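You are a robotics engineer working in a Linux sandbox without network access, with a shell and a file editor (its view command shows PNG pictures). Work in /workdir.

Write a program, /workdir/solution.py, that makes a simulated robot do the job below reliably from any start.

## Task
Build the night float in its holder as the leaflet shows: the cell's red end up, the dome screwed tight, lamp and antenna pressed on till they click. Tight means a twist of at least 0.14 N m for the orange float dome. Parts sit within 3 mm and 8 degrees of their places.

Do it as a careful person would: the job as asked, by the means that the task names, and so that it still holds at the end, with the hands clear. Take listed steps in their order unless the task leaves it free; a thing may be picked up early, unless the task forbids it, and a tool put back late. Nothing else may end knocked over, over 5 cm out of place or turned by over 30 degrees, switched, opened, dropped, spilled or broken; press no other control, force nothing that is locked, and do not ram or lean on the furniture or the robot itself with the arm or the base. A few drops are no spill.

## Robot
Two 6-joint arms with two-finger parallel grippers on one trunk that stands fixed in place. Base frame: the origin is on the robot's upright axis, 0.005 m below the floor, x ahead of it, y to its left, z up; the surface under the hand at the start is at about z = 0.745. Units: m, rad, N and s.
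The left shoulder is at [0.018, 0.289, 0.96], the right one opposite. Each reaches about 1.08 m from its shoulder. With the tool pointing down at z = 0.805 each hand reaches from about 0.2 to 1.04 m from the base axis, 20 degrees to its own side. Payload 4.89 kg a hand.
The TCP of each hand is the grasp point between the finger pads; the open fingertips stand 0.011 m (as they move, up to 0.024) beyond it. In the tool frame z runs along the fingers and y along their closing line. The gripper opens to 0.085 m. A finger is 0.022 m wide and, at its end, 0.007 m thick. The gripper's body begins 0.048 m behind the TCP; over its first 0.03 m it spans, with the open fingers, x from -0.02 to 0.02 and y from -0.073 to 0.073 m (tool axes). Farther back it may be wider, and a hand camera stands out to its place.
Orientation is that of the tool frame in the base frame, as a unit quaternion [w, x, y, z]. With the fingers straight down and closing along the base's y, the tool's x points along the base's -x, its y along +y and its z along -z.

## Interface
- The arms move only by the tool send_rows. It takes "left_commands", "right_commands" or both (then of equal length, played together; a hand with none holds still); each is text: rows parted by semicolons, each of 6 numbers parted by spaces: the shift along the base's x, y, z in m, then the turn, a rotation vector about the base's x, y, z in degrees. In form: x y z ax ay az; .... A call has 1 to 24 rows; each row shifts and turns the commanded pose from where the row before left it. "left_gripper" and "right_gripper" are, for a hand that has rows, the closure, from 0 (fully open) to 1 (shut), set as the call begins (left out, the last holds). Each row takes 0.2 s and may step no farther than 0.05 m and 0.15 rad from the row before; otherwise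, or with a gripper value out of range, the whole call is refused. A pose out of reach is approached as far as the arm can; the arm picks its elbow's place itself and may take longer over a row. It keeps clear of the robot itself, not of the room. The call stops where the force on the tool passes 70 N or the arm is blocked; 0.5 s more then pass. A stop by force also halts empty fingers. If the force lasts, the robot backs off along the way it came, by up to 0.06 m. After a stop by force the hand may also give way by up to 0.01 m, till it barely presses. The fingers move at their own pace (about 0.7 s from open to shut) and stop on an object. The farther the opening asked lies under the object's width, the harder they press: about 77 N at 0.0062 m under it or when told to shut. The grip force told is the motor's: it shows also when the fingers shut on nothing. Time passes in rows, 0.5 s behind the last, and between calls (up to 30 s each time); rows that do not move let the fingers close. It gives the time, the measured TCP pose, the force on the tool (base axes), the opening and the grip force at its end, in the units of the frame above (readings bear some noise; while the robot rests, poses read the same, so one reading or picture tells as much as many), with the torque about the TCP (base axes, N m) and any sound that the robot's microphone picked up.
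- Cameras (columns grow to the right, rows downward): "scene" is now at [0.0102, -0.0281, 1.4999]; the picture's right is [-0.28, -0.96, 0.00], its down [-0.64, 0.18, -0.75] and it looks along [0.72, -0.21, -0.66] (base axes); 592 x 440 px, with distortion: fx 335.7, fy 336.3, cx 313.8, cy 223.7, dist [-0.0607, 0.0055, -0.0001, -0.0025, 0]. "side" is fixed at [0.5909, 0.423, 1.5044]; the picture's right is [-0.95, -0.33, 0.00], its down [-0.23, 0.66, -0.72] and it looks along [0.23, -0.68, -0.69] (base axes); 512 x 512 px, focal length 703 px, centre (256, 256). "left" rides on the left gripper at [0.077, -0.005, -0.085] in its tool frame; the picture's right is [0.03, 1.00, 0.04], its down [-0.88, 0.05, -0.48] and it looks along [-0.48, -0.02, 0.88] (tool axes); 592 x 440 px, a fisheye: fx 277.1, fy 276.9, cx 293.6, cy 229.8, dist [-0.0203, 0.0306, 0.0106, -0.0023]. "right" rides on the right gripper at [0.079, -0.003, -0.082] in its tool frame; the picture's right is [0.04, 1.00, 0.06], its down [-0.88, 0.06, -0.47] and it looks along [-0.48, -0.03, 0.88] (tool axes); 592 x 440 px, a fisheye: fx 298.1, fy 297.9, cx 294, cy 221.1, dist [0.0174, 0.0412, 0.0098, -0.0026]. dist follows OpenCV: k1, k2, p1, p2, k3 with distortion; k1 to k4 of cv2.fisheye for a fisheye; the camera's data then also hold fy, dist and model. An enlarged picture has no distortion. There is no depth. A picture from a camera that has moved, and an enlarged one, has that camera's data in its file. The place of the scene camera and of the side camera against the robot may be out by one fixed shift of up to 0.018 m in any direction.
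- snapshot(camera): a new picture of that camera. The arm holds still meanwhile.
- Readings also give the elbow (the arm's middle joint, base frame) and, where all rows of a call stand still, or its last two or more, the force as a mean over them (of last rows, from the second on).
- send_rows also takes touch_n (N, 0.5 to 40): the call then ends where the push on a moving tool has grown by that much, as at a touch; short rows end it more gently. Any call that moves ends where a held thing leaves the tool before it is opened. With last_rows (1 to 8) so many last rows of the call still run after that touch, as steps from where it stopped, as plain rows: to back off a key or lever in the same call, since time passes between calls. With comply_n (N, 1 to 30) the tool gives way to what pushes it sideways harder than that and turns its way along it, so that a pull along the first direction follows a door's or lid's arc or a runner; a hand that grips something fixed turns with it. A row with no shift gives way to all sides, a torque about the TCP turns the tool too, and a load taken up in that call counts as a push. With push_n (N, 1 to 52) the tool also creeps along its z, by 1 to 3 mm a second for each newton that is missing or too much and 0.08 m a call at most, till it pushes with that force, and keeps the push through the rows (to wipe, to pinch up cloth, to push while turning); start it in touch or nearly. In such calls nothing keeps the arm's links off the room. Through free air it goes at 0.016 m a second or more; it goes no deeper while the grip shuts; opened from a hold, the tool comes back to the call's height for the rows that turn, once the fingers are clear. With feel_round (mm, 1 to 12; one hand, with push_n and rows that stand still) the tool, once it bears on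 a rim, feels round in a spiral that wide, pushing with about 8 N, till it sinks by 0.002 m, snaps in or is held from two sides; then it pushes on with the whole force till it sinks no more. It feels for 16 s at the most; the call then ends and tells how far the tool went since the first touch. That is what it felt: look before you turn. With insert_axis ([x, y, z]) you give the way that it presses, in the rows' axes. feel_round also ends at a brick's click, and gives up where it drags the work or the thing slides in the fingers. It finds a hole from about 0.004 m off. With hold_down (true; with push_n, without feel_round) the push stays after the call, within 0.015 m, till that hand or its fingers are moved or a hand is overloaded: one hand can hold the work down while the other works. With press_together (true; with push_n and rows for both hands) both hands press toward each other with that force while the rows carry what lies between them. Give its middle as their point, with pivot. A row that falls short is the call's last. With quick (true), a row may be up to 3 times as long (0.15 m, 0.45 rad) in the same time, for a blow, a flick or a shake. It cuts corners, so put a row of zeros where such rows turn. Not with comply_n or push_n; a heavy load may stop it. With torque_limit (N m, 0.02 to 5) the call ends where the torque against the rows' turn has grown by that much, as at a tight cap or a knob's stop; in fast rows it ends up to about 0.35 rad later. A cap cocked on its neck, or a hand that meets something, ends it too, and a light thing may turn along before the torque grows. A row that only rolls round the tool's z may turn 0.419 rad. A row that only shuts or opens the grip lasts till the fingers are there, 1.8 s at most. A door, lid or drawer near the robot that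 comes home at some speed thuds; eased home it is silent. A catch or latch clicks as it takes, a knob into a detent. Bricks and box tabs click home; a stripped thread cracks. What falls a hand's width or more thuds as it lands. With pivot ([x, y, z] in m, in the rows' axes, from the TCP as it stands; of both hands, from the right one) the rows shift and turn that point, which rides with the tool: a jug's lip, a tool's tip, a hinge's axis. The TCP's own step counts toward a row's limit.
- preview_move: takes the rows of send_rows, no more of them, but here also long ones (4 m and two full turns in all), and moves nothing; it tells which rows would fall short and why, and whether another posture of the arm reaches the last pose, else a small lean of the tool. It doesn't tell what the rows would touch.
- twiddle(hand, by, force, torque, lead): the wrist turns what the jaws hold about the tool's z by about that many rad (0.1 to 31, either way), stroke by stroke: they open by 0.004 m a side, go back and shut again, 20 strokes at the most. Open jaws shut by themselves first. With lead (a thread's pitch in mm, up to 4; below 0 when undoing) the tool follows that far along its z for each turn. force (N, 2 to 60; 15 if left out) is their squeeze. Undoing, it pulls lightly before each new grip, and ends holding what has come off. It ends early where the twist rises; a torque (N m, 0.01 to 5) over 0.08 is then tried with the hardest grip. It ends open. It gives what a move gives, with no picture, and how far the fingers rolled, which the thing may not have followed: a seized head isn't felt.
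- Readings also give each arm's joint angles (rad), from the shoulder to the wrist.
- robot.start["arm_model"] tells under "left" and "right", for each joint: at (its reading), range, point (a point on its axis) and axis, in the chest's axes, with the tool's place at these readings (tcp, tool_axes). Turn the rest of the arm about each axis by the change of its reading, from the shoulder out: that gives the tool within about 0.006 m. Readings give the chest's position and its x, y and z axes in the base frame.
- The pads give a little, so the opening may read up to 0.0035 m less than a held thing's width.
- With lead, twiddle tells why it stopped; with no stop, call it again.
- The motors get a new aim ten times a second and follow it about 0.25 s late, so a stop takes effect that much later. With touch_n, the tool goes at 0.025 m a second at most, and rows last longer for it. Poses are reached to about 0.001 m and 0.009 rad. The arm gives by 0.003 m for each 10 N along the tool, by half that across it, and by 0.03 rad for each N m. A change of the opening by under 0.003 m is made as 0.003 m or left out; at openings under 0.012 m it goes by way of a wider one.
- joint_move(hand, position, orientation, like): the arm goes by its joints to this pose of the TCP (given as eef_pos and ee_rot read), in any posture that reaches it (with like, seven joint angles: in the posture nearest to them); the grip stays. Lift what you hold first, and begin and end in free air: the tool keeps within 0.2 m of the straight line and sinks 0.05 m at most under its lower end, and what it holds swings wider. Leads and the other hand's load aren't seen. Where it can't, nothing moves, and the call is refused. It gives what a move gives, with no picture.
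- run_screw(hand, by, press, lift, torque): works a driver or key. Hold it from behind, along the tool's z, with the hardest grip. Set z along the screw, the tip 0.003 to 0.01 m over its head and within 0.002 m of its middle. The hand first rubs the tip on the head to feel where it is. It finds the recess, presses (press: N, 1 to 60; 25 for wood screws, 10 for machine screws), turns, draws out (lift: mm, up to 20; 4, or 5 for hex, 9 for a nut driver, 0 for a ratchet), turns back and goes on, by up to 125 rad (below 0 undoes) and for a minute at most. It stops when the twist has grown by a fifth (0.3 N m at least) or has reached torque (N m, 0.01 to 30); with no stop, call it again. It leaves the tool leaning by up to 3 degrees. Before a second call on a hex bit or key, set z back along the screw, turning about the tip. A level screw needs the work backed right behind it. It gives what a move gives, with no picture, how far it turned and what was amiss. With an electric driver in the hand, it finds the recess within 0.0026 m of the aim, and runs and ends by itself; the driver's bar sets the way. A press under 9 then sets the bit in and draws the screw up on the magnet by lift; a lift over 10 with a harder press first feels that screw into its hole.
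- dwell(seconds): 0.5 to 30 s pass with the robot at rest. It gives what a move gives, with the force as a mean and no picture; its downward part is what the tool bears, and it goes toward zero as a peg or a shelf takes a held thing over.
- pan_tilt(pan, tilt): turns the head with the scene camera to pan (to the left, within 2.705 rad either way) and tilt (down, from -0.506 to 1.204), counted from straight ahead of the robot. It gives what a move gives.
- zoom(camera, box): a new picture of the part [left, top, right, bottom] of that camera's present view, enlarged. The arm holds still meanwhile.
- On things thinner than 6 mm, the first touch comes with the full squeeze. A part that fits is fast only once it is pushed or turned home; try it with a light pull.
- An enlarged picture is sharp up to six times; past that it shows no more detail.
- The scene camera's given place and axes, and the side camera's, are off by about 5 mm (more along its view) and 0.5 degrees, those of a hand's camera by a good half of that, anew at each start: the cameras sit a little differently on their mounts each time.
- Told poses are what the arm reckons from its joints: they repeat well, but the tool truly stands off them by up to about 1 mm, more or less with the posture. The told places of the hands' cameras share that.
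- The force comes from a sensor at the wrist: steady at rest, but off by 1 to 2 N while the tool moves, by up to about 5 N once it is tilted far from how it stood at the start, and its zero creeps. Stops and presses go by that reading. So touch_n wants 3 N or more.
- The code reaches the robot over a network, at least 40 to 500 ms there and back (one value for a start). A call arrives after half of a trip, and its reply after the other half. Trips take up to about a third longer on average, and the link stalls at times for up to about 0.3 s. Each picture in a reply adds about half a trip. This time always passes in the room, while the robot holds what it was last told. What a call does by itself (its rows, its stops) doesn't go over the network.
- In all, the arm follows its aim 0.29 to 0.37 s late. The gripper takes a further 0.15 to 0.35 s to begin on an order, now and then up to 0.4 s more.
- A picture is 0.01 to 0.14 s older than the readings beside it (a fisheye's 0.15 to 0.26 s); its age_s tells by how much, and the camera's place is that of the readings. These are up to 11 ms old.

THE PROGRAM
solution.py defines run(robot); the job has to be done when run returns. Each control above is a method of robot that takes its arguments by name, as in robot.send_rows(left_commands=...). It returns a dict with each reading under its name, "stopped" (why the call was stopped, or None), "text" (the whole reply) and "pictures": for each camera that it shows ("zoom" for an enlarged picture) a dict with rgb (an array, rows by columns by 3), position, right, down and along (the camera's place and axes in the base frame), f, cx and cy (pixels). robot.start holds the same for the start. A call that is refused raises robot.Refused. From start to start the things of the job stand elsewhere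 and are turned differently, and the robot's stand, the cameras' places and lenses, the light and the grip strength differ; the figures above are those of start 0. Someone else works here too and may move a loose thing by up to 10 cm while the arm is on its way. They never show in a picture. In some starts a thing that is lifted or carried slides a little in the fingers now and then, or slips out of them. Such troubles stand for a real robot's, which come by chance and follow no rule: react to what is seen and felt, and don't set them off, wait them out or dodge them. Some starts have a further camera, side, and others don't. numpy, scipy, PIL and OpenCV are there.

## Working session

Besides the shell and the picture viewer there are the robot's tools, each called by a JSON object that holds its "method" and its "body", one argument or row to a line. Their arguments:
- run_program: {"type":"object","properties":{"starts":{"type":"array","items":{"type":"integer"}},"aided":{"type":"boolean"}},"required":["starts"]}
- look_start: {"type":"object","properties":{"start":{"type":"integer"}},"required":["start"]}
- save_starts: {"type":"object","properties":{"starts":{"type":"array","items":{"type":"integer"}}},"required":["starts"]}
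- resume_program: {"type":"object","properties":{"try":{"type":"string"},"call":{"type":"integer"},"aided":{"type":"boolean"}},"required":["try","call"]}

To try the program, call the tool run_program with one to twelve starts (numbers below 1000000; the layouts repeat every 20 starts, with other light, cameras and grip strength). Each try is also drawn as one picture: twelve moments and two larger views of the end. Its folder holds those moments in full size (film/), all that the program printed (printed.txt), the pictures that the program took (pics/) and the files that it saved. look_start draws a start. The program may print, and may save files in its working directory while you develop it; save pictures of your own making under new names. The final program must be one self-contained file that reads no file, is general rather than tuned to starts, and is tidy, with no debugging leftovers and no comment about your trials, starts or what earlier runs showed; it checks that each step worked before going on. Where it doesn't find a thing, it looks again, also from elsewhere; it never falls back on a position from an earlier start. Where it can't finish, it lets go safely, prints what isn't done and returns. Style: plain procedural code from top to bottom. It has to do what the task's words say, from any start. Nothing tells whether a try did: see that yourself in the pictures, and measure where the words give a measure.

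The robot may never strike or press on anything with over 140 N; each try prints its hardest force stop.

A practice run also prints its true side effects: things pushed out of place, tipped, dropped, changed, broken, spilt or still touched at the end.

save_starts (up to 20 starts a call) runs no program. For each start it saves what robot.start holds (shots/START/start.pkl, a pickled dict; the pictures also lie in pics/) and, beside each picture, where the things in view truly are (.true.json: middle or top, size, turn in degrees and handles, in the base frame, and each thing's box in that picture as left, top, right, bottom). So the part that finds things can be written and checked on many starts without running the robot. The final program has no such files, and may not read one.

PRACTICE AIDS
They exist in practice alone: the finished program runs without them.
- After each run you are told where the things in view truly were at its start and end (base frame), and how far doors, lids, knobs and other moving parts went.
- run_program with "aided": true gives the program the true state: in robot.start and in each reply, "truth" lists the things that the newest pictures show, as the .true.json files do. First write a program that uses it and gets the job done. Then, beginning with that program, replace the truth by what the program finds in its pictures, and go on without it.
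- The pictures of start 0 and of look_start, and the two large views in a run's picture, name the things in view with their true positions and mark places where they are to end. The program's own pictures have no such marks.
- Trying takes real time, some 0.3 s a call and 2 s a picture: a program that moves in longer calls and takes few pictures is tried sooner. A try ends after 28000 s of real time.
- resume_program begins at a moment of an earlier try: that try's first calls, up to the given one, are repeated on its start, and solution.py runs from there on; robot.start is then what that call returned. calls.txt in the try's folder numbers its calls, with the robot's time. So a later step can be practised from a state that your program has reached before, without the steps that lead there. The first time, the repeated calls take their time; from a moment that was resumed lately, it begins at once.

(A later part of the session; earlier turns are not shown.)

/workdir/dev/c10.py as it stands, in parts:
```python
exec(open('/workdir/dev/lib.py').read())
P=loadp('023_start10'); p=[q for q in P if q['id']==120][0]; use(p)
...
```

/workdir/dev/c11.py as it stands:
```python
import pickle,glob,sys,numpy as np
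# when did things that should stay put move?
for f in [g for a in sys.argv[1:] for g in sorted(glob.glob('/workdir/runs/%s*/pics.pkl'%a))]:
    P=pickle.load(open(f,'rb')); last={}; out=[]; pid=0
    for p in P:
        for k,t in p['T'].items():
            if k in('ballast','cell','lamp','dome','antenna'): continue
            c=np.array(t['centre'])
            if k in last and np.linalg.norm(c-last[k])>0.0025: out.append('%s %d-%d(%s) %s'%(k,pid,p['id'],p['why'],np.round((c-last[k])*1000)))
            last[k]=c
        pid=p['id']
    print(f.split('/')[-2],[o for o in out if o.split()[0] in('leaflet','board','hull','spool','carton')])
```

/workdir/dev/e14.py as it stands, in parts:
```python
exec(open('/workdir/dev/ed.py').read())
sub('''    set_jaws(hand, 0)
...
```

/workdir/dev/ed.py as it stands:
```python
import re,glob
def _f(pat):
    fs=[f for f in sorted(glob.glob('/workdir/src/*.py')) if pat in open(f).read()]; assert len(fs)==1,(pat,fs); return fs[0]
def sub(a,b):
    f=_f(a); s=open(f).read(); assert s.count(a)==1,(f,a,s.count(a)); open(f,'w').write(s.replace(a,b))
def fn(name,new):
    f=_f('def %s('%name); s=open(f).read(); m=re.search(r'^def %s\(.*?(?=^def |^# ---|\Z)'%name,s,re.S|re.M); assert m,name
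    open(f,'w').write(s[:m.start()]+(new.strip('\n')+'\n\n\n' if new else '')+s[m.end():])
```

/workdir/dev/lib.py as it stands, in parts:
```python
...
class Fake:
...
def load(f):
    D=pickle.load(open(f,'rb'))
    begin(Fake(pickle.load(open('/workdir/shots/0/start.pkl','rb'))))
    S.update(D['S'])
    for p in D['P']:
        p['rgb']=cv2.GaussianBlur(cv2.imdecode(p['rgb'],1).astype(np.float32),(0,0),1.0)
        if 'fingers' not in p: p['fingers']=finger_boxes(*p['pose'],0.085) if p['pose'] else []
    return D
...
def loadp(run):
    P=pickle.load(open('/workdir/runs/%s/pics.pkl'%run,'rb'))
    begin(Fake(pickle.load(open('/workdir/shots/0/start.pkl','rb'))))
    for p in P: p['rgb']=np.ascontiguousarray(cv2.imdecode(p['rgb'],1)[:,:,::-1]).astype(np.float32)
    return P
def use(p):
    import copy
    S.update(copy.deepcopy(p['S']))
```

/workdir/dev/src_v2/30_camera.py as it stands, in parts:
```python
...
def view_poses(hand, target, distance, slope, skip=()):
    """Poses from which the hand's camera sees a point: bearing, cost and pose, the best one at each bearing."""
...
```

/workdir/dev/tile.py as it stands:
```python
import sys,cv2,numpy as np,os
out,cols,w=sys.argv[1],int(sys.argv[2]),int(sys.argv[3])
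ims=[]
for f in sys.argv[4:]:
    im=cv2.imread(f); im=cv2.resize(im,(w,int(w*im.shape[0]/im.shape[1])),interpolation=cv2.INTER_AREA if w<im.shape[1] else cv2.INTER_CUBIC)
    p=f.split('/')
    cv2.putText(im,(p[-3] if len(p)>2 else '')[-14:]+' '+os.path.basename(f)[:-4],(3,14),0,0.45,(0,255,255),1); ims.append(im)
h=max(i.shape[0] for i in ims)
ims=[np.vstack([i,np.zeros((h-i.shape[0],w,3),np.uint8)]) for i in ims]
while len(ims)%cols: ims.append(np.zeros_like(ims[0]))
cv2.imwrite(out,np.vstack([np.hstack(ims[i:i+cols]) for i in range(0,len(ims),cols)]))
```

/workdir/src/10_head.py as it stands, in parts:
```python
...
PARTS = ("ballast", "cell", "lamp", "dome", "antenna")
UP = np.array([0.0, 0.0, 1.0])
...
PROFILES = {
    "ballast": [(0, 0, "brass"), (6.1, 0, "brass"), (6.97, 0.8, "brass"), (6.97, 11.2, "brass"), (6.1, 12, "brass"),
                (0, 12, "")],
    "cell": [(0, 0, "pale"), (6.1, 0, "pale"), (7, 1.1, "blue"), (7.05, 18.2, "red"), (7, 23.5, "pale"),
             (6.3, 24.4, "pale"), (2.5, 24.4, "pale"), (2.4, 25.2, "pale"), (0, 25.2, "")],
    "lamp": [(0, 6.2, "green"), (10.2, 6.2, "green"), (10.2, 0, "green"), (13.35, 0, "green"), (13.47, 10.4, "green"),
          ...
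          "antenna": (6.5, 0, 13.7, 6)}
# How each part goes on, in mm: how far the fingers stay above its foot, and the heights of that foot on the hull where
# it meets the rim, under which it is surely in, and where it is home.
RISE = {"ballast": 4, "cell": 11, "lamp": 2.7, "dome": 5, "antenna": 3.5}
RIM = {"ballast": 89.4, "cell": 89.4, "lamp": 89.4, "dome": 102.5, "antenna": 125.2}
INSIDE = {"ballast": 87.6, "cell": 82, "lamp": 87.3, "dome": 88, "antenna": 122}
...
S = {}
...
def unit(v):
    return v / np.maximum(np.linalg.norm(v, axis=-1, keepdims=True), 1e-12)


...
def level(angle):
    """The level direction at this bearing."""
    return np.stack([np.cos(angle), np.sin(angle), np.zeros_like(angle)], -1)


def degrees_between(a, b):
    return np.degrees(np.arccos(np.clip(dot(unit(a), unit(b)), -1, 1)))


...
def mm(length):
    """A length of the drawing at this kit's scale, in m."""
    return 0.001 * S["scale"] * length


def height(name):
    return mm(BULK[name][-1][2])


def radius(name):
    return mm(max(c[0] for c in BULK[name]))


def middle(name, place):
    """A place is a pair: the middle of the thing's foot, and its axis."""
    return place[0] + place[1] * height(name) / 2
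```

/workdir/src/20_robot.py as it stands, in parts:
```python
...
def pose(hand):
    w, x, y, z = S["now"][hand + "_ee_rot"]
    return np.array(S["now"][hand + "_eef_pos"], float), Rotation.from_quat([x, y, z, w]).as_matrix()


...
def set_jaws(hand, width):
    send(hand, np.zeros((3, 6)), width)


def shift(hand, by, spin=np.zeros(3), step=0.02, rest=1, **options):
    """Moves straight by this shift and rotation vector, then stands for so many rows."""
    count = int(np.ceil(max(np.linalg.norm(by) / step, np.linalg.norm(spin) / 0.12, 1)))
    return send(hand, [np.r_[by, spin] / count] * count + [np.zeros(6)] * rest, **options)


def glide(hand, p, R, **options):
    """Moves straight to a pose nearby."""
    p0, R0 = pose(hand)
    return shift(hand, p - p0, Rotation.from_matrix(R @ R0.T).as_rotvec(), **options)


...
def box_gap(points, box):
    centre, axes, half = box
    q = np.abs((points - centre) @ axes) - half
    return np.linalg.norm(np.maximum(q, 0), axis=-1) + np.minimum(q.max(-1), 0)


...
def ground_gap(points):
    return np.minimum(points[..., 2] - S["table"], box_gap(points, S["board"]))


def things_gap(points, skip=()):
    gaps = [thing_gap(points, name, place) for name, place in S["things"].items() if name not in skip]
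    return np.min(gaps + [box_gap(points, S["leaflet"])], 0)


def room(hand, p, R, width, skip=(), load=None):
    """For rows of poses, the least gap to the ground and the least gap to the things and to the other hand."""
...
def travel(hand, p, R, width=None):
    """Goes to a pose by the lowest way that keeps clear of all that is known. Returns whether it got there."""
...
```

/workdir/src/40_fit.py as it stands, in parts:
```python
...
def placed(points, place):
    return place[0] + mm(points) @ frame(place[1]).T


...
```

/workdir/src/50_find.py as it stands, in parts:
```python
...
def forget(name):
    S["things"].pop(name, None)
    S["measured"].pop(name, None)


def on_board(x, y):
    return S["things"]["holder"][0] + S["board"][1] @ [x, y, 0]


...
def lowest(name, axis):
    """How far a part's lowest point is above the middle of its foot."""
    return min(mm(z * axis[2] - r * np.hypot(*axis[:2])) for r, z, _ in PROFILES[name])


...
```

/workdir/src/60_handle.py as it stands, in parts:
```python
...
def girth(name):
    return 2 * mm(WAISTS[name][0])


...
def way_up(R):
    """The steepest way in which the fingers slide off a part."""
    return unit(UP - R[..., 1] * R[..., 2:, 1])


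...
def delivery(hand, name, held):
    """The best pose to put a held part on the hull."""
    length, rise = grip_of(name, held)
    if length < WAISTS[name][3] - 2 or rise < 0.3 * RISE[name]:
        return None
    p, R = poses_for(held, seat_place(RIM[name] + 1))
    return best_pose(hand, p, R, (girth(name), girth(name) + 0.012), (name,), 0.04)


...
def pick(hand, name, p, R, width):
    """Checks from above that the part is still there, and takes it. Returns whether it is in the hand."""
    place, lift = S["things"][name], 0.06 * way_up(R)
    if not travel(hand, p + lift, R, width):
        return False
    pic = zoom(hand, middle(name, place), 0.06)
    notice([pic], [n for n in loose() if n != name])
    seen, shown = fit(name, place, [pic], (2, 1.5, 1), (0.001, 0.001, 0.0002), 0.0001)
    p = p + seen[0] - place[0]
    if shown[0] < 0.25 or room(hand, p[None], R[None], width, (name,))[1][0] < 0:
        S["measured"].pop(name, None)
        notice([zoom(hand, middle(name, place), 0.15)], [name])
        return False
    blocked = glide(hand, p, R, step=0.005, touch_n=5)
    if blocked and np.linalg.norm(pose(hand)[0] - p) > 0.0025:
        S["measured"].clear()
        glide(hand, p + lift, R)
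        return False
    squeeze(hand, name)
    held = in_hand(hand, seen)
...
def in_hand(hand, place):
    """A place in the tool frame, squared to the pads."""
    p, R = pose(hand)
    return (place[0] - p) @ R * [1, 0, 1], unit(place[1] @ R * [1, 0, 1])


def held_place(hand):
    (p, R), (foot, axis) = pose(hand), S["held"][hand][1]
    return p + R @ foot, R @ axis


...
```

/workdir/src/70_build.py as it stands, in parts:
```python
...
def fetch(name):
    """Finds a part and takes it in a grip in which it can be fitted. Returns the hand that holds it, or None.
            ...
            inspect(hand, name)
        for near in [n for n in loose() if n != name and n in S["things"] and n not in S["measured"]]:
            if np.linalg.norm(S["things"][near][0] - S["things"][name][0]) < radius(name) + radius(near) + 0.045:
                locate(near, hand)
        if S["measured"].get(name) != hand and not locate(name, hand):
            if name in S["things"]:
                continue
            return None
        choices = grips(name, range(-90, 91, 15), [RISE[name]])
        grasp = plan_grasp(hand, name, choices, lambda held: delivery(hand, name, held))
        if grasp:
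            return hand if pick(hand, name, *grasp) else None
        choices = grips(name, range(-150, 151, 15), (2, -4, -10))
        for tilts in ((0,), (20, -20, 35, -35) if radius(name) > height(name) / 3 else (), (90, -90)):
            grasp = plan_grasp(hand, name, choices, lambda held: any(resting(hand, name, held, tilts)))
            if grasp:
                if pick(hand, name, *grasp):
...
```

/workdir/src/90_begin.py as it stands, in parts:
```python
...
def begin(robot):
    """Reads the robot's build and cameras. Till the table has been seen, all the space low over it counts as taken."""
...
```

{"method": "run_program", "body": {
  "starts": [3,5,9,11,12,13,14,15,16,17,18,19],
  "aided": true
}}

```text
start 3: the program ran to its end; ended at 839 s after 416 calls; force stops 0; side effects: none; picture: runs/027_start3/film.png
truly, at the start (base frame, m): brass ballast middle [0.757, 0.006, 0.763], turned -144.0 degrees; blue cell middle [0.788, 0.048, 0.769], turned -64.0 degrees; green lamp insert middle [0.737, -0.186, 0.766], turned 166.0 degrees; orange float dome middle [0.683, -0.28, 0.781], turned 42.0 degrees; lime antenna middle [0.751, -0.23, 0.784], turned 77.0 degrees; black float hull middle [0.72, -0.067, 0.801], turned -73.0 degrees
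truly, at the end (base frame, m): brass ballast middle [0.72, -0.068, 0.812], turned 21.0 degrees; blue cell middle [0.721, -0.067, 0.83], turned -36.0 degrees; green lamp insert middle [0.72, -0.067, 0.848], turned 172.0 degrees; orange float dome middle [0.72, -0.067, 0.855], turned 32.0 degrees; lime antenna middle [0.72, -0.067, 0.897], turned 88.0 degrees; line spool middle [0.459, -0.724, 0.752], turned -88.0 degrees; orange carton middle [0.655, -0.763, 0.753], turned -32.0 degrees; card box left front ear middle [0.43, -0.852, 0.745], turned to 0.0 degrees (shut 90.0, open 0.0); card box left side middle [0.509, -0.855, 0.745], turned to 0.0 degrees (shut 90.0, open 0.0)
truly, parts that move: card box left front ear turns from 90 (shut) to 0 (open) degrees: 0 at the start, 0 to 0 on the way, 0 at the end; card box left side turns from 90 (shut) to 0 (open) degrees: 0 at the start, 0 to 0 on the way, 0 at the end
The night float is built.

start 5: the program ran to its end; ended at 972 s after 433 calls; force stops 0; side effects: none; picture: runs/027_start5/film.png
truly, at the start (base frame, m): brass ballast middle [0.641, 0.101, 0.759], turned -164.0 degrees; blue cell middle [0.597, 0.018, 0.766], turned 31.0 degrees; green lamp insert middle [0.691, -0.064, 0.763], turned 127.0 degrees; orange float dome middle [0.725, -0.126, 0.777], turned 135.0 degrees; lime antenna middle [0.638, -0.188, 0.78], turned -112.0 degrees; black float hull middle [0.67, -0.004, 0.797], turned -86.0 degrees; night float kit board middle [0.67, -0.004, 0.758], turned -86.0 degrees
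truly, at the end (base frame, m): brass ballast middle [0.67, -0.005, 0.808], turned 84.0 degrees; blue cell middle [0.671, -0.005, 0.827], turned -129.0 degrees; green lamp insert middle [0.67, -0.004, 0.844], turned -141.0 degrees; orange float dome middle [0.67, -0.004, 0.852], turned -47.0 degrees; lime antenna middle [0.671, -0.004, 0.895], turned 150.0 degrees; line spool middle [0.463, -0.732, 0.748], turned -84.0 degrees; orange carton middle [0.647, -0.669, 0.749], turned -28.0 degrees; card box left side middle [0.529, -0.813, 0.741], turned to 0.0 degrees (shut 90.0, open 0.0); card box left front ear middle [0.45, -0.819, 0.741], turned to 0.0 degrees (shut 90.0, open 0.0); card box left back ear middle [0.606, -0.809, 0.741], turned to 0.0 degrees (shut 90.0, open 0.0)
truly, parts that move: card box left side turns from 90 (shut) to 0 (open) degrees: 0 at the start, 0 to 0 on the way, 0 at the end; card box left front ear turns from 90 (shut) to 0 (open) degrees: 0 at the start, 0 to 0 on the way, 0 at the end; card box left back ear turns from 90 (shut) to 0 (open) degrees: 0 at the start, 0 to 0 on the way, 0 at the end
The night float is built.

start 9: the program ran to its end; ended at 902 s after 448 calls; force stops 0; side effects: nf cell on the floor; picture: runs/027_start9/film.png
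truly, at the start (base frame, m): brass ballast middle [0.693, 0.141, 0.753], turned 21.0 degrees; blue cell middle [0.744, 0.115, 0.76], turned 160.0 degrees; green lamp insert middle [0.766, -0.007, 0.757], turned -153.0 degrees; orange float dome middle [0.806, -0.157, 0.772], turned -158.0 degrees; lime antenna middle [0.633, -0.152, 0.775], turned -105.0 degrees; black float hull middle [0.7, 0.03, 0.791], turned -92.0 degrees; night float kit board middle [0.7, 0.03, 0.752], turned -92.0 degrees
truly, at the end (base frame, m): brass ballast middle [0.7, 0.031, 0.803], turned -131.0 degrees; blue cell middle [0.237, 0.868, 0.0], turned 91.0 degrees; green lamp insert middle [0.766, -0.007, 0.757], turned -153.0 degrees; orange float dome middle [0.806, -0.157, 0.772], turned -158.0 degrees; lime antenna middle [0.633, -0.152, 0.775], turned -105.0 degrees; line spool middle [0.427, -0.657, 0.742], turned -87.0 degrees; orange carton middle [0.574, -0.701, 0.743], turned -50.0 degrees; card box left side middle [0.485, -0.763, 0.735], turned to 0.0 degrees (shut 90.0, open 0.0); card box left front ear middle [0.405, -0.761, 0.735], turned to 0.0 degrees (shut 90.0, open 0.0); card box left back ear middle [0.562, -0.766, 0.735], turned to 0.0 degrees (shut 90.0, open 0.0); card box left lid wing middle [0.638, -0.778, 0.735], turned to 0.0 degrees (shut 90.0, open 0.0)
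truly, parts that move: card box left side turns from 90 (shut) to 0 (open) degrees: 0 at the start, 0 to 0 on the way, 0 at the end; card box left front ear turns from 90 (shut) to 0 (open) degrees: 0 at the start, 0 to 0 on the way, 0 at the end; card box left back ear turns from 90 (shut) to 0 (open) degrees: 0 at the start, 0 to 0 on the way, 0 at the end; card box left lid wing turns from 90 (shut) to 0 (open) degrees: 0 at the start, 0 to 0 on the way, 0 at the end
Not done: the cell could not be brought to its seat. Still to be fitted: cell, lamp, dome, antenna.

start 11: the program ran to its end; ended at 849 s after 390 calls; force stops 0; side effects: none; picture: runs/027_start11/film.png
truly, at the start (base frame, m): brass ballast middle [0.631, 0.23, 0.76], turned 114.0 degrees; blue cell middle [0.673, 0.137, 0.767], turned -90.0 degrees; green lamp insert middle [0.636, -0.162, 0.763], turned -88.0 degrees; orange float dome middle [0.593, -0.032, 0.779], turned 171.0 degrees; lime antenna middle [0.627, -0.141, 0.782], turned -129.0 degrees; black float hull middle [0.657, 0.049, 0.799], turned -91.0 degrees; night float kit board middle [0.657, 0.049, 0.758], turned -91.0 degrees
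truly, at the end (base frame, m): brass ballast middle [0.657, 0.05, 0.811], turned 81.0 degrees; blue cell middle [0.657, 0.049, 0.831], turned -108.0 degrees; green lamp insert middle [0.656, 0.049, 0.849], turned -75.0 degrees; orange float dome middle [0.656, 0.049, 0.857], turned 22.0 degrees; lime antenna middle [0.656, 0.049, 0.902], turned 49.0 degrees; line spool middle [0.4, -0.622, 0.748], turned -132.0 degrees; orange carton middle [0.533, -0.698, 0.749], turned -35.0 degrees; card box left side middle [0.447, -0.745, 0.741], turned to 0.0 degrees (shut 90.0, open 0.0); card box left back ear middle [0.524, -0.748, 0.741], turned to 0.0 degrees (shut 90.0, open 0.0); card box left front ear middle [0.368, -0.744, 0.741], turned to 0.0 degrees (shut 90.0, open 0.0); card box left lid wing middle [0.6, -0.759, 0.741], turned to 0.0 degrees (shut 90.0, open 0.0); card box middle [0.444, -0.856, 0.741], turned -91.0 degrees
truly, parts that move: card box left side turns from 90 (shut) to 0 (open) degrees: 0 at the start, 0 to 0 on the way, 0 at the end; card box left back ear turns from 90 (shut) to 0 (open) degrees: 0 at the start, 0 to 0 on the way, 0 at the end; card box left front ear turns from 90 (shut) to 0 (open) degrees: 0 at the start, 0 to 0 on the way, 0 at the end; card box left lid wing turns from 90 (shut) to 0 (open) degrees: 0 at the start, 0 to 0 on the way, 0 at the end; card box back wall turns from 90 (shut) to 0 (open) degrees: -0 at the start, -0 to -0 on the way, -0 at the end
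The night float is built.

start 12: the program ran to its end; ended at 1120 s after 500 calls; force stops 0; side effects: none; picture: runs/027_start12/film.png
truly, at the start (base frame, m): brass ballast middle [0.873, 0.097, 0.768], turned -86.0 degrees; blue cell middle [0.909, -0.065, 0.761], turned -175.0 degrees; green lamp insert middle [0.764, -0.3, 0.758], turned 29.0 degrees; orange float dome middle [0.781, -0.113, 0.786], turned -139.0 degrees; lime antenna middle [0.75, -0.189, 0.789], turned 19.0 degrees; black float hull middle [0.775, -0.031, 0.806], turned -91.0 degrees
truly, at the end (base frame, m): brass ballast middle [0.774, -0.031, 0.817], turned 77.0 degrees; blue cell middle [0.775, -0.032, 0.835], turned -156.0 degrees; green lamp insert middle [0.774, -0.032, 0.852], turned 40.0 degrees; orange float dome middle [0.774, -0.032, 0.86], turned -52.0 degrees; lime antenna middle [0.774, -0.032, 0.902], turned 68.0 degrees; line spool middle [0.554, -0.681, 0.758], turned 65.0 degrees; orange carton middle [0.677, -0.725, 0.759], turned -12.0 degrees; card box left front ear middle [0.462, -0.812, 0.75], turned to 0.0 degrees (shut 90.0, open 0.0); card box left side middle [0.541, -0.817, 0.75], turned to 0.0 degrees (shut 90.0, open 0.0); card box left back ear middle [0.618, -0.822, 0.75], turned to 0.0 degrees (shut 90.0, open 0.0)
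truly, parts that move: card box left front ear turns from 90 (shut) to 0 (open) degrees: 0 at the start, 0 to 0 on the way, 0 at the end; card box left side turns from 90 (shut) to 0 (open) degrees: 0 at the start, 0 to 0 on the way, 0 at the end; card box left back ear turns from 90 (shut) to 0 (open) degrees: 0 at the start, 0 to 0 on the way, 0 at the end
The night float is built.

start 13: the program ran to its end; ended at 871 s after 440 calls; force stops 0; side effects: none; picture: runs/027_start13/film.png
truly, at the start (base frame, m): brass ballast middle [0.793, 0.051, 0.766], turned 148.0 degrees; blue cell middle [0.73, 0.166, 0.759], turned 67.0 degrees; green lamp insert middle [0.725, -0.273, 0.77], turned 62.0 degrees; orange float dome middle [0.766, -0.225, 0.784], turned -60.0 degrees; lime antenna middle [0.677, -0.231, 0.787], turned -179.0 degrees
truly, at the end (base frame, m): brass ballast middle [0.72, -0.071, 0.815], turned 152.0 degrees; blue cell middle [0.721, -0.071, 0.834], turned -40.0 degrees; green lamp insert middle [0.72, -0.071, 0.851], turned 65.0 degrees; orange float dome middle [0.72, -0.071, 0.859], turned -179.0 degrees; lime antenna middle [0.72, -0.071, 0.902], turned 21.0 degrees; line spool middle [0.494, -0.742, 0.755], turned -46.0 degrees; orange carton middle [0.576, -0.741, 0.756], turned -52.0 degrees
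truly, parts that move: card box left side turns from 90 (shut) to 0 (open) degrees: 0 at the start, 0 to 0 on the way, 0 at the end
The night float is built.

start 14: the program ran to its end; ended at 835 s after 433 calls; force stops 0; side effects: none; picture: runs/027_start14/film.png
truly, at the start (base frame, m): brass ballast middle [0.839, 0.083, 0.752], turned 61.0 degrees; blue cell middle [0.709, -0.121, 0.759], turned -102.0 degrees; green lamp insert middle [0.866, -0.123, 0.755], turned -154.0 degrees; orange float dome middle [0.861, -0.181, 0.771], turned 6.0 degrees; lime antenna middle [0.736, -0.239, 0.774], turned 18.0 degrees; black float hull middle [0.759, -0.066, 0.791], turned -86.0 degrees; night float kit board middle [0.759, -0.066, 0.75], turned -86.0 degrees
truly, at the end (base frame, m): brass ballast middle [0.759, -0.066, 0.803], turned 136.0 degrees; blue cell middle [0.759, -0.067, 0.822], turned -71.0 degrees; green lamp insert middle [0.759, -0.066, 0.84], turned -142.0 degrees; orange float dome middle [0.759, -0.066, 0.848], turned -96.0 degrees; lime antenna middle [0.759, -0.066, 0.892], turned 52.0 degrees; line spool middle [0.535, -0.757, 0.741], turned -32.0 degrees
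The night float is built.

start 15: the program ran to its end; ended at 877 s after 395 calls; force stops 0; side effects: none; picture: runs/027_start15/film.png
truly, at the start (base frame, m): brass ballast middle [0.741, -0.103, 0.755], turned 132.0 degrees; blue cell middle [0.883, -0.066, 0.762], turned 105.0 degrees; green lamp insert middle [0.739, -0.229, 0.759], turned -78.0 degrees; orange float dome middle [0.807, -0.384, 0.773], turned -89.0 degrees; lime antenna middle [0.719, -0.315, 0.776], turned 156.0 degrees
truly, at the end (base frame, m): brass ballast middle [0.784, -0.172, 0.804], turned 140.0 degrees; blue cell middle [0.784, -0.173, 0.821], turned 168.0 degrees; green lamp insert middle [0.783, -0.173, 0.839], turned -73.0 degrees; orange float dome middle [0.783, -0.173, 0.846], turned -18.0 degrees; lime antenna middle [0.783, -0.173, 0.888], turned 5.0 degrees; line spool middle [0.529, -0.834, 0.745], turned 83.0 degrees
The night float is built.

start 16: the program ran to its end; ended at 764 s after 275 calls; force stops 0; side effects: none; picture: runs/027_start16/film.png
truly, at the start (base frame, m): brass ballast middle [0.877, 0.124, 0.758], turned -83.0 degrees; blue cell middle [0.833, -0.056, 0.764], turned -107.0 degrees; green lamp insert middle [0.828, -0.23, 0.761], turned 17.0 degrees; orange float dome middle [0.83, -0.17, 0.777], turned -137.0 degrees; lime antenna middle [0.743, -0.19, 0.78], turned -103.0 degrees; black float hull middle [0.789, -0.017, 0.797], turned -93.0 degrees
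truly, at the end (base frame, m): brass ballast middle [0.789, -0.017, 0.809], turned -105.0 degrees; blue cell middle [0.825, -0.049, 0.764], turned -104.0 degrees; green lamp insert middle [0.828, -0.23, 0.761], turned 17.0 degrees; orange float dome middle [0.83, -0.17, 0.777], turned -137.0 degrees; lime antenna middle [0.743, -0.19, 0.78], turned -103.0 degrees; line spool middle [0.512, -0.675, 0.746], turned -133.0 degrees; card box left front ear middle [0.483, -0.803, 0.738], turned to 0.0 degrees (shut 90.0, open 0.0); card box left side middle [0.562, -0.807, 0.738], turned to 0.0 degrees (shut 90.0, open 0.0); orange carton middle [0.684, -0.774, 0.747], turned -16.0 degrees; card box left back ear middle [0.639, -0.811, 0.738], turned to 0.0 degrees (shut 90.0, open 0.0)
truly, parts that move: card box left front ear turns from 90 (shut) to 0 (open) degrees: 0 at the start, 0 to 0 on the way, 0 at the end; card box left side turns from 90 (shut) to 0 (open) degrees: 0 at the start, 0 to 0 on the way, 0 at the end; card box left back ear turns from 90 (shut) to 0 (open) degrees: 0 at the start, 0 to 0 on the way, 0 at the end
Not done: the cell could not be brought to its seat. Still to be fitted: cell, lamp, dome, antenna.

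start 17: the program ran to its end; ended at 1145 s after 533 calls; force stops 0; side effects: none; picture: runs/027_start17/film.png
truly, at the start (base frame, m): brass ballast middle [0.921, 0.147, 0.737], turned -6.0 degrees; blue cell middle [0.856, 0.051, 0.757], turned 128.0 degrees; green lamp insert middle [0.793, -0.031, 0.754], turned 9.0 degrees; orange float dome middle [0.79, -0.134, 0.768], turned 114.0 degrees; lime antenna middle [0.728, -0.105, 0.771], turned -178.0 degrees
truly, at the end (base frame, m): brass ballast middle [0.775, 0.074, 0.798], turned -25.0 degrees; blue cell middle [0.776, 0.073, 0.816], turned 138.0 degrees; green lamp insert middle [0.775, 0.073, 0.833], turned 7.0 degrees; orange float dome middle [0.775, 0.073, 0.84], turned 48.0 degrees; lime antenna middle [0.721, 0.008, 0.75], turned -81.0 degrees; line spool middle [0.512, -0.603, 0.741], turned -101.0 degrees; card box left front ear middle [0.517, -0.728, 0.733], turned to 0.0 degrees (shut 90.0, open 0.0); card box left side middle [0.596, -0.726, 0.733], turned to 0.0 degrees (shut 90.0, open 0.0); orange carton middle [0.722, -0.673, 0.745], turned -30.0 degrees; card box left back ear middle [0.673, -0.725, 0.733], turned to 0.0 degrees (shut 90.0, open 0.0); card box inner wall middle [0.475, -0.839, 0.733], turned to 0.0 degrees (shut 90.0, open 0.0); card box wall top middle [0.497, -0.838, 0.733], turned to -0.0 degrees (shut 90.0, open 0.0); card box front wall middle [0.519, -0.838, 0.733], turned to -0.0 degrees (shut 90.0, open 0.0); card box middle [0.598, -0.837, 0.733], turned -89.0 degrees
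truly, parts that move: card box left front ear turns from 90 (shut) to 0 (open) degrees: 0 at the start, 0 to 0 on the way, 0 at the end; card box left side turns from 90 (shut) to 0 (open) degrees: 0 at the start, 0 to 0 on the way, 0 at the end; card box left back ear turns from 90 (shut) to 0 (open) degrees: 0 at the start, 0 to 0 on the way, 0 at the end; card box inner wall turns from 90 (shut) to 0 (open) degrees: 0 at the start, 0 to 0 on the way, 0 at the end; card box wall top turns from 90 (shut) to 0 (open) degrees: -0 at the start, -0 to -0 on the way, -0 at the end; card box front wall turns from 90 (shut) to 0 (open) degrees: -0 at the start, -0 to -0 on the way, -0 at the end
Not done: the antenna could not be brought to its seat. Still to be fitted: antenna.

start 18: the program ran to its end; ended at 745 s after 371 calls; force stops 0; side effects: none; picture: runs/027_start18/film.png
truly, at the start (base frame, m): brass ballast middle [0.669, -0.03, 0.768], turned 70.0 degrees; blue cell middle [0.674, 0.061, 0.775], turned 123.0 degrees; green lamp insert middle [0.691, -0.284, 0.772], turned -143.0 degrees; orange float dome middle [0.719, -0.144, 0.787], turned -117.0 degrees; lime antenna middle [0.589, -0.234, 0.79], turned 178.0 degrees; black float hull middle [0.644, -0.072, 0.808], turned -92.0 degrees; night float kit board middle [0.644, -0.072, 0.766], turned -92.0 degrees
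truly, at the end (base frame, m): brass ballast middle [0.644, -0.071, 0.82], turned -146.0 degrees; blue cell middle [0.643, -0.072, 0.839], turned 118.0 degrees; green lamp insert middle [0.644, -0.072, 0.857], turned -127.0 degrees; orange float dome middle [0.644, -0.072, 0.866], turned 157.0 degrees; lime antenna middle [0.644, -0.072, 0.91], turned 178.0 degrees; line spool middle [0.368, -0.717, 0.756], turned 85.0 degrees; orange carton middle [0.508, -0.811, 0.757], turned 11.0 degrees
The night float is built.

start 19: the program ran to its end; ended at 1226 s after 630 calls; force stops 0; side effects: none; picture: runs/027_start19/film.png
truly, at the start (base frame, m): brass ballast middle [0.873, 0.027, 0.765], turned 161.0 degrees; blue cell middle [0.767, 0.202, 0.758], turned 160.0 degrees; green lamp insert middle [0.836, -0.27, 0.756], turned -174.0 degrees; orange float dome middle [0.881, -0.121, 0.783], turned -66.0 degrees; lime antenna middle [0.754, -0.194, 0.786], turned -43.0 degrees
truly, at the end (base frame, m): brass ballast middle [0.786, -0.035, 0.812], turned -20.0 degrees; blue cell middle [0.786, -0.034, 0.83], turned -118.0 degrees; green lamp insert middle [0.786, -0.035, 0.847], turned -164.0 degrees; orange float dome middle [0.786, -0.035, 0.854], turned -166.0 degrees; lime antenna middle [0.72, -0.086, 0.765], turned 147.0 degrees; line spool middle [0.574, -0.73, 0.756], turned 119.0 degrees; orange carton middle [0.714, -0.71, 0.76], turned -58.0 degrees
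Not done: the antenna could not be brought to its seat. Still to be fitted: antenna.
```

```bash
cd /workdir; for d in runs/027_*; do echo $d $(grep DROPPED $d/log.txt | awk '{$1="";$2="";$3="";print}' | tr '\n' ';'); done; python3 dev/c11.py 027; sed -n '/DROPPED cell/,$p' runs/027_start16/log.txt | cut -c1-170 | head -24
```

```text
runs/027_start11 ballast [0.577, 0.276, 0.761] 90; cell [0.708, 0.105, 0.761] 90; lamp [0.682, -0.2, 0.756] 46; dome [0.625, -0.046, 0.779] 0; antenna [0.674, -0.039, 0.76] 93;
runs/027_start12 ballast [0.861, -0.065, 0.769] 90; cell [0.95, -0.047, 0.756] 90; lamp [0.768, -0.207, 0.772] 0; dome [0.731, -0.229, 0.777] 120; antenna [0.737, -0.298, 0.755] 93;
runs/027_start13 ballast [0.79, 0.053, 0.766] 0; cell [0.717, 0.173, 0.753] 90; lamp [0.723, -0.247, 0.77] 0; dome [0.74, -0.138, 0.784] 0; antenna [0.701, -0.19, 0.766] 93;
runs/027_start14 ballast [0.891, 0.006, 0.739] 90; cell [0.719, -0.151, 0.753] 90; lamp [0.849, -0.114, 0.755] 0; dome [0.869, -0.198, 0.771] 0; antenna [0.743, -0.196, 0.752] 93;
runs/027_start15 ballast [0.753, -0.121, 0.755] 0; cell [0.885, -0.046, 0.756] 90; lamp [0.743, -0.221, 0.759] 0; dome [0.802, -0.343, 0.773] 0; antenna [0.727, -0.304, 0.755] 93;
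runs/027_start16 ballast [0.94, 0.04, 0.743] 180; cell [0.825, -0.049, 0.764] 0;
runs/027_start17 ballast [0.87, 0.122, 0.751] 180; cell [0.866, 0.114, 0.752] 90; lamp [0.785, 0.02, 0.754] 0; dome [0.791, -0.089, 0.768] 0; antenna [0.72, -0.043, 0.75] 93;
runs/027_start18 ballast [0.694, -0.003, 0.768] 180; cell [0.687, 0.02, 0.775] 0; lamp [0.662, -0.249, 0.772] 0; dome [0.66, -0.122, 0.787] 0; antenna [0.595, -0.157, 0.768] 93;
runs/027_start19 ballast [0.779, 0.053, 0.765] 180; cell [0.703, 0.034, 0.766] 90; lamp [0.822, -0.2, 0.769] 0; dome [0.874, -0.058, 0.783] 0; antenna [0.747, -0.125, 0.765] 93;
runs/027_start3 ballast [0.862, 0.087, 0.749] 180; cell [0.794, -0.049, 0.764] 90; lamp [0.726, -0.131, 0.766] 0; dome [0.7, -0.155, 0.781] 0; antenna [0.738, -0.159, 0.784] 0;
runs/027_start5 ballast [0.681, 0.058, 0.76] 90; cell [0.622, 0.071, 0.76] 90; lamp [0.732, -0.072, 0.762] 144; dome [0.735, -0.101, 0.777] 0; antenna [0.617, -0.194, 0.759] 93;
runs/027_start9 ballast [0.81, 0.203, 0.753] 180; cell [0.237, 0.841, 0.0] 90;
027_start11 []
027_start12 []
027_start13 []
027_start14 []
027_start15 []
027_start16 []
027_start17 ['hull 186-193(inspect) [-3.  0.  0.]', 'board 186-193(inspect) [-4.  0.  0.]']
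027_start18 []
027_start19 []
027_start3 []
027_start5 []
027_start9 []
108 250  DROPPED cell [0.825, -0.049, 0.764] 0
110 255  offer right cell -> False 0.0s
116 266   fit inspect hull [0.87, 0.88] moved [-0.2 -0.2 -0. ] 0.1 deg mid [789.  -17.2 797.1] tilt 0.1 | err [-0.  -0.2  0.1] true tilt 0
118 268   in_bore right cell -> False 0.0s
118 268   recognise cell [0.43, 0.38] mid [789.6 -22.1 830. ] tilt 44.7 | err [-35.4  26.9  66. ] true tilt 0 1.4s
118 268  on_seat right cell -> None 1.8s
121 276  search cell -> True 0.1s
125 286   recognise cell [0.52, 0.86] mid [825.1 -49.3 764.1] tilt 0.0 | err [ 0.1 -0.3  0.1] true tilt 0 1.5s
128 300   recognise cell [0.52, 0.86, 0.73] mid [825.2 -49.4 764.1] tilt 0.0 | err [ 0.2 -0.4  0.1] true tilt 0 2.4s
128 300  locate cell right -> True 4.1s
128 300  plan_grasp right cell -> ([825.2 -49.4 786.9], R(z [ 0.  0. -1.] x [-0.8  0.6  0. ]), 0.03038) 0.0s
130 307   fit pick cell [0.05] moved [ 0. -0.  0.] 0.0 deg mid [825.2 -49.4 764.1] tilt 0.0 | err [ 0.2 -0.4  0.1] true tilt 0
131 307  pick right cell -> False 0.1s
136 321   recognise cell [0.59, 0.96] mid [825.2 -49.3 764.1] tilt 0.0 | err [ 0.2 -0.3  0.1] true tilt 0 1.6s
139 335   recognise cell [0.6, 0.95, 0.73] mid [825.1 -49.2 764.1] tilt 0.0 | err [ 0.1 -0.2  0.1] true tilt 0 2.3s
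139 335  locate cell right -> True 4.3s
139 335  plan_grasp right cell -> ([825.1 -49.2 786.9], R(z [ 0.  0. -1.] x [-0.8  0.6  0. ]), 0.03038) 0.0s
141 342   fit pick cell [0.05] moved [ 0. -0.  0.] 0.0 deg mid [825.1 -49.2 764.1] tilt 0.0 | err [ 0.1 -0.2  0.1] true tilt 0
142 342  pick right cell -> False 0.1s
147 355   recognise cell [0.58, 0.96] mid [825.2 -49.5 764.1] tilt 0.0 | err [ 0.2 -0.5  0.1] true tilt 0 1.4s
150 369   recognise cell [0.58, 0.96, 0.74] mid [825.1 -49.4 764.1] tilt 0.0 | err [ 0.1 -0.4  0.1] true tilt 0 2.3s
150 369  locate cell right -> True 4.0s
150 369  plan_grasp right cell -> ([825.1 -49.4 786.9], R(z [ 0.  0. -1.] x [-0.8  0.6  0. ]), 0.03038) 0.0s
152 376   fit pick cell [0.05] moved [ 0.  0. -0.] 0.0 deg mid [825.1 -49.4 764.1] tilt 0.0 | err [ 0.1 -0.4  0.1] true tilt 0
```

```bash
cd /workdir; sed -n '/DROPPED antenna/,$p' runs/027_start17/log.txt | cut -c1-170 | head -24; echo; sed -n '/DROPPED antenna/,$p' runs/027_start19/log.txt | cut -c1-170 | head -24
```

```text
338 688  DROPPED antenna [0.72, -0.043, 0.75] 93
340 692  offer right antenna -> False 0.0s
346 701   fit inspect hull [0.69, 0.86] moved [-0.9  0.1 -0. ] 0.1 deg mid [775.3  73.3 786.8] tilt 0.1 | err [ 0.3  0.3 -0.2] true tilt 0
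346 701   recognise antenna [0.0, 0.0] mid [775.2  73.4 876. ] tilt 0.0 | err [ 55.2 116.4 126. ] true tilt 93 1.7s
346 701  on_seat right antenna -> None 2.0s
349 707  search antenna -> True 0.1s
353 715   recognise antenna [0.94, 0.95] mid [720.1 -43.1 749.5] tilt 93.1 | err [ 0.1 -0.1 -0.5] true tilt 93 1.7s
353 715  locate antenna right -> True 1.8s
353 715  plan_grasp right antenna -> None 0.1s
353 715  plan_grasp right antenna -> None 0.6s
353 715  plan_grasp right antenna -> None 0.5s
353 715  plan_grasp right antenna -> ([727.  -37.  770.3], R(z [ 0.6  0.4 -0.7] x [-0.5 -0.4 -0.7]), 0.02824) 0.2s
355 722   fit pick antenna [0.89] moved [0.4 0.5 0. ] 0.0 deg mid [720.5 -42.6 749.6] tilt 93.1 | err [ 0.5  0.4 -0.4] true tilt 93
358 730  pick right antenna -> True 0.1s
360 737   ! send_rows the force on the tool changed by as much as was as [] [699.4   9.3 771.7] [0.8, 0.0, 1.0] 0.01 0.0128
362 740  put_down right -> None 0.1s
366 746   recognise antenna [0.94, 0.96] mid [682.1 -25.5 749.3] tilt 93.2 | err [ 0.1  0.5 -0.7] true tilt 93 1.8s
366 746  locate antenna right -> True 1.9s
366 746  plan_grasp right antenna -> None 0.1s
366 746  plan_grasp right antenna -> None 0.8s
366 746  plan_grasp right antenna -> None 0.6s
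366 746  plan_grasp right antenna -> ([684.  -24.1 766.6], R(z [ 0.4  0.8 -0.4] x [0.2 0.4 0.9]), 0.02824) 0.1s
369 759   fit pick antenna [0.95] moved [0.5 0.6 0. ] 0.0 deg mid [682.6 -24.9 749.3] tilt 93.2 | err [ 0.6  1.1 -0.7] true tilt 93
372 766  pick right antenna -> True 0.1s

360 692  DROPPED antenna [0.747, -0.125, 0.765] 93
362 696  offer right antenna -> False 0.0s
368 705   fit inspect hull [0.67, 0.69] moved [-0.   0.2  0. ] 0.1 deg mid [785.3 -35.  801.8] tilt 0.1 | err [0.3 0.  0.8] true tilt 0
368 705   recognise antenna [0.04, 0.59] mid [743.9 -94.7 782. ] tilt 131.8 | err [-3.1 30.3 17. ] true tilt 93 1.6s
368 705  on_seat right antenna -> None 2.0s
371 712  search antenna -> True 0.1s
375 719   recognise antenna [0.91, 0.98] mid [ 747.  -124.7  765.7] tilt 93.2 | err [0.  0.3 0.7] true tilt 93 1.7s
375 719  locate antenna right -> True 1.9s
375 719  plan_grasp right antenna -> None 0.1s
375 719  plan_grasp right antenna -> None 1.0s
375 719  plan_grasp right antenna -> None 0.6s
375 719  plan_grasp right antenna -> ([ 750.4 -136.8  787.4], R(z [ 0.3 -0.4 -0.8] x [ 0.3 -0.8  0.5]), 0.02822) 0.2s
377 725   fit pick antenna [0.94] moved [-0.1  0.1 -0. ] 0.0 deg mid [ 746.9 -124.7  765.7] tilt 93.2 | err [-0.1  0.3  0.7] true tilt 93
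380 732  pick right antenna -> True 0.1s
382 739   ! send_rows the force on the tool changed by as much as was as [] [ 713.4 -121.5  786.4] [-0.2, 1.4, 0.5] -0.01 0.0124
384 742  put_down right -> None 0.1s
388 748   recognise antenna [0.96, 0.94] mid [708.1 -80.8 765.7] tilt 93.2 | err [0.1 0.2 0.7] true tilt 93 1.7s
388 748  locate antenna right -> True 1.8s
388 748  plan_grasp right antenna -> None 0.1s
388 748  plan_grasp right antenna -> None 1.1s
388 748  plan_grasp right antenna -> None 0.6s
388 748  plan_grasp right antenna -> ([705.6 -83.2 782.8], R(z [ 0.2 -0.9 -0.4] x [-0.1 -0.5  0.9]), 0.02822) 0.1s
390 756   fit pick antenna [0.95] moved [ 0.2  0.2 -0. ] 0.0 deg mid [708.3 -80.6 765.7] tilt 93.2 | err [0.3 0.4 0.7] true tilt 93
393 763  pick right antenna -> True 0.1s
```

```bash
cd /workdir; awk '$1>=178 && $1<=197' runs/027_start17/log.txt | cut -c1-180; rm -f view/t.png; python3 dev/tile.py view/t.png 4 300 runs/027_start16/o01{23,25,28,30}_cell.jpg
```

```text
178 336  pick left lamp -> True 0.1s
181 340   fit check_grip lamp [0.48] moved [-0.2 -0.1 -0. ] 0.3 deg mid [777.7  73.1 846.6] tilt 0.3 | err [-0.3  0.1 -0.4] true tilt 0
181 340   fit check_hull hull [0.82] moved [-0.2 -0.3  0. ] 0.0 deg mid [778.2  72.7 786.8] tilt 0.1 | err [-0.8 -0.3 -0.2] true tilt 0
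183 344   ! send_rows the force on the tool changed by as much as was as [] [778.8  71.8 854.4] [0.4, 0.1, 0.6] -0.01 0.0256
183 344   depth left -> 88.44 0.0s
186 347   fit check_grip lamp [0.49] moved [-0.2 -0.1 -0.1] 0.5 deg mid [778.7  72.6 846.1] tilt 0.4 | err [-0.3  0.6  0.1] true tilt 0
186 347   fit check_hull hull [0.81] moved [-0.3 -0.1  0. ] 0.0 deg mid [778.1  72.9 786.8] tilt 0.1 | err [-0.9 -0.1 -0.2] true tilt 0
188 351   ! send_rows the force on the tool changed by as much as was as [] [777.9  73.7 851.1] [0.4, 0.0, 1.3] -0.01 0.0256
188 351   depth left -> 84.94 0.0s
188 351  offer left lamp -> True 0.4s
195 366   fit inspect hull [0.89, 0.83] moved [-2.3 -0.3  0. ] 0.3 deg mid [776.1  73.1 786.8] tilt 0.3 | err [ 0.1  0.1 -0.2] true tilt 0
195 366   recognise lamp [0.84, 0.88] mid [775.9  73.1 833.2] tilt 0.3 | err [-0.1  0.1 -0.8] true tilt 0 0.1s
195 366  on_seat right lamp -> 1.129 0.5s
```

View /workdir/view/t.png

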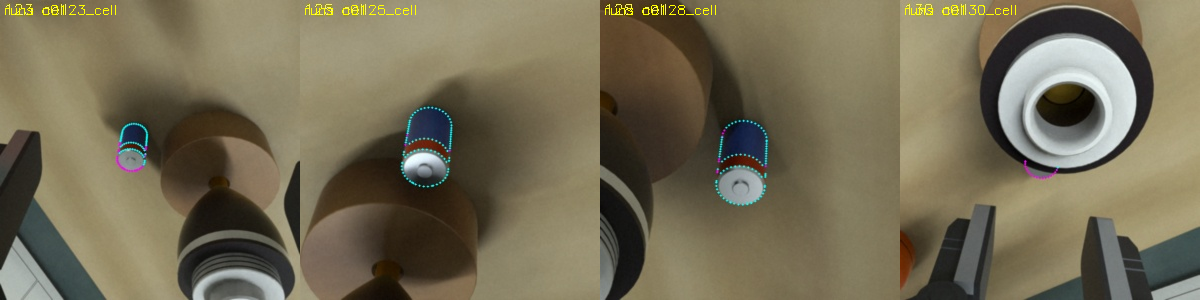

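```bash
cd /workdir; cat > dev/e15.py <<'E'
exec(open('/workdir/dev/ed.py').read())
sub('''# How each part goes on, in mm: how far the fingers stay above its foot, and the heights of that foot on the hull where
# it meets the rim, under which it is surely in, and where it is home.
RISE = {"ballast": 4, "cell": 11, "lamp": 2.7, "dome": 5, "antenna": 3.5}
''','''# How each part goes on, in mm: how far above its foot the fingers may end, and the heights of that foot on the hull
# where it meets the rim, under which it is surely in, and where it is home.
RISES = {"ballast": (4,), "cell": (11,), "lamp": (2.7,), "dome": (5,), "antenna": (3.5, -3)}
''')
sub('rise < 0.3 * RISE[name]','rise < min(RISES[name]) - 2.5')
sub('[RISE[name]])','RISES[name])')
sub('''    """Checks from above that the part is still there, and takes it. Returns whether it is in the hand."""
''','''    """Checks from above that the part is still there, and takes it. Returns whether it is in the hand.

    A part that has been found again just where this check missed it is merely hidden from here.
    """
''')
sub('''    if shown[0] < 0.25 or room(hand, p[None], R[None], width, (name,))[1][0] < 0:
        S["measured"].pop(name, None)
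''','''    hidden = np.linalg.norm(place[0] - S.pop("missed", 0)) < 0.003
    if (shown[0] < 0.25 and not hidden) or room(hand, p[None], R[None], width, (name,))[1][0] < 0:
        S["missed"] = place[0]
        S["measured"].pop(name, None)
''')
E
python3 dev/e15.py; cat > dev/c12.py <<'E'
# idealised regrasp chains: how many put-downs till a part can be fitted?
exec(open('/workdir/dev/lib.py').read())
from multiprocessing import Pool
from collections import Counter
STABLE={'ballast':(0,90),'cell':(0,90,180),'lamp':(0,90,144),'dome':(0,121),'antenna':(0,93)}
def settle(name,pl):
    t=degrees_between(pl[1],UP); tip=np.degrees(np.arctan2(radius(name),height(name)*0.4))
    tt=0 if t<tip else min(STABLE[name][1:],key=lambda s:abs(s-t))
    ax=np.sin(np.radians(tt))*unit(pl[1]*[1,1,0]+[1e-6,0,0])+np.cos(np.radians(tt))*UP
    m=middle(name,pl); g=S['table']+(mm(14) if box_gap(np.r_[m[:2],S['board'][0][2]],S['board'])<0 else 0)
    f=m-ax*height(name)/2; f[2]=g-lowest(name,ax); return f,ax
def one(a):
    run,name,seed=a; rs=np.random.RandomState(seed); G=globals()
    if G.get('_run')!=run: G['_P']=pickle.load(open('/workdir/runs/%s/pics.pkl'%run,'rb')); G['_run']=run
    begin(Fake(pickle.load(open('/workdir/shots/0/start.pkl','rb'))))
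    p=[q for q in _P if q['why']=='locate' and len(q['S']['fitted'])==PARTS.index(name)]
    if not p: return None
    use(p[0]); S['robot']=Fake(dict(S['now'],text='',stopped=None)); S['robot'].Refused=KeyError
    while 1:
        t=rs.choice(STABLE[name][1:]*2+(0,)); b=rs.uniform(0,6.28); ax=np.sin(np.radians(t))*level(b)+np.cos(np.radians(t))*UP
        pl=settle(name,(on_board(rs.uniform(-.2,.2),rs.uniform(-.3,.3)),ax))
        c=placed(np.concatenate([r * level(np.arange(12) * np.pi / 6) + z * UP for r, z, _ in PROFILES[name]]),pl)
        if things_gap(c,(name,)).min()>0 and ground_gap(c).min()>-1e-4: break
    S['things'][name]=pl; steps=[]
    def _pick(hand,name,p,R,w):
        if not travel(hand,p+0.06*way_up(R),R,w): steps.append('T'); return False
        glide(hand,p,R); set_jaws(hand,girth(name)); S['held'][hand]=name,in_hand(hand,S['things'][name]); forget(name); shift(hand,0.06*way_up(R)); steps.append('p'); return True
    def _td(hand):
        if hand in S['held']:
            f,ax=held_place(hand); shift(hand,(S['table']+mm(14)-f[2]-lowest(name,ax))*UP); steps.append('%.0f'%degrees_between(ax,UP))
        else: G['_d']=pose(hand)[0]+0.02*pose(hand)[1][:,2]; steps.append('D')
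    G.update(pick=_pick,touch_down=_td,inspect=lambda *a:0,locate=lambda n,h: len(view_poses(h,S['things'][n][0],0.2,54,(n,)))>1)
    ok=False
    for i in range(6):
        before=S['things'][name]
        if fetch(name): ok=True; break
        if name not in S['things']: S['things'][name]=(_d-before[1]*height(name)/2,before[1])
        S['things'][name]=settle(name,S['things'][name])
    return run,name,int(t),seed,ok,i,' '.join(steps),np.round((pl[0]-S['things']['holder'][0])*1000),round(np.degrees(b))
if __name__=='__main__':
    jobs=[('021_start%d'%s,n,k+100*s) for s in (12,16,19,15,11,18) for n in PARTS for k in range(int(sys.argv[1]))]
    with Pool(2) as pool: R=[r for r in pool.map(one,jobs,chunksize=10) if r]
    for n in PARTS:
        for t in STABLE[n]: print(n,t,sorted(Counter(r[5] if r[4] else 9 for r in R if r[1:3]==(n,t)).items()))
    for r in [r for r in R if not r[4]][:30]: print(*r)
E
time python3 dev/c12.py 10
```

```text
ballast 0 [(0, 19), (1, 2)]
ballast 90 [(0, 14), (1, 20), (2, 5)]
cell 0 [(0, 6)]
cell 90 [(0, 12), (1, 7)]
cell 180 [(1, 23), (2, 2)]
lamp 0 [(0, 5)]
lamp 90 [(0, 21), (1, 6)]
lamp 144 [(1, 28)]
dome 0 [(0, 17)]
dome 121 [(0, 23), (1, 10)]
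antenna 0 [(0, 16), (1, 1)]
antenna 93 [(0, 24), (1, 5), (2, 2), (9, 2)]
021_start19 antenna 93 1901 False 5 p 90 p 90 p 90 p 90 p 90 p 90 [-101.  -15.    7.] 12
021_start19 antenna 93 1904 False 5 p 35 p 90 p 90 p 90 p 90 p 90 [-148. -182.   -6.] 77
real	2m12.922s
user	4m22.084s
sys	0m0.575s
```

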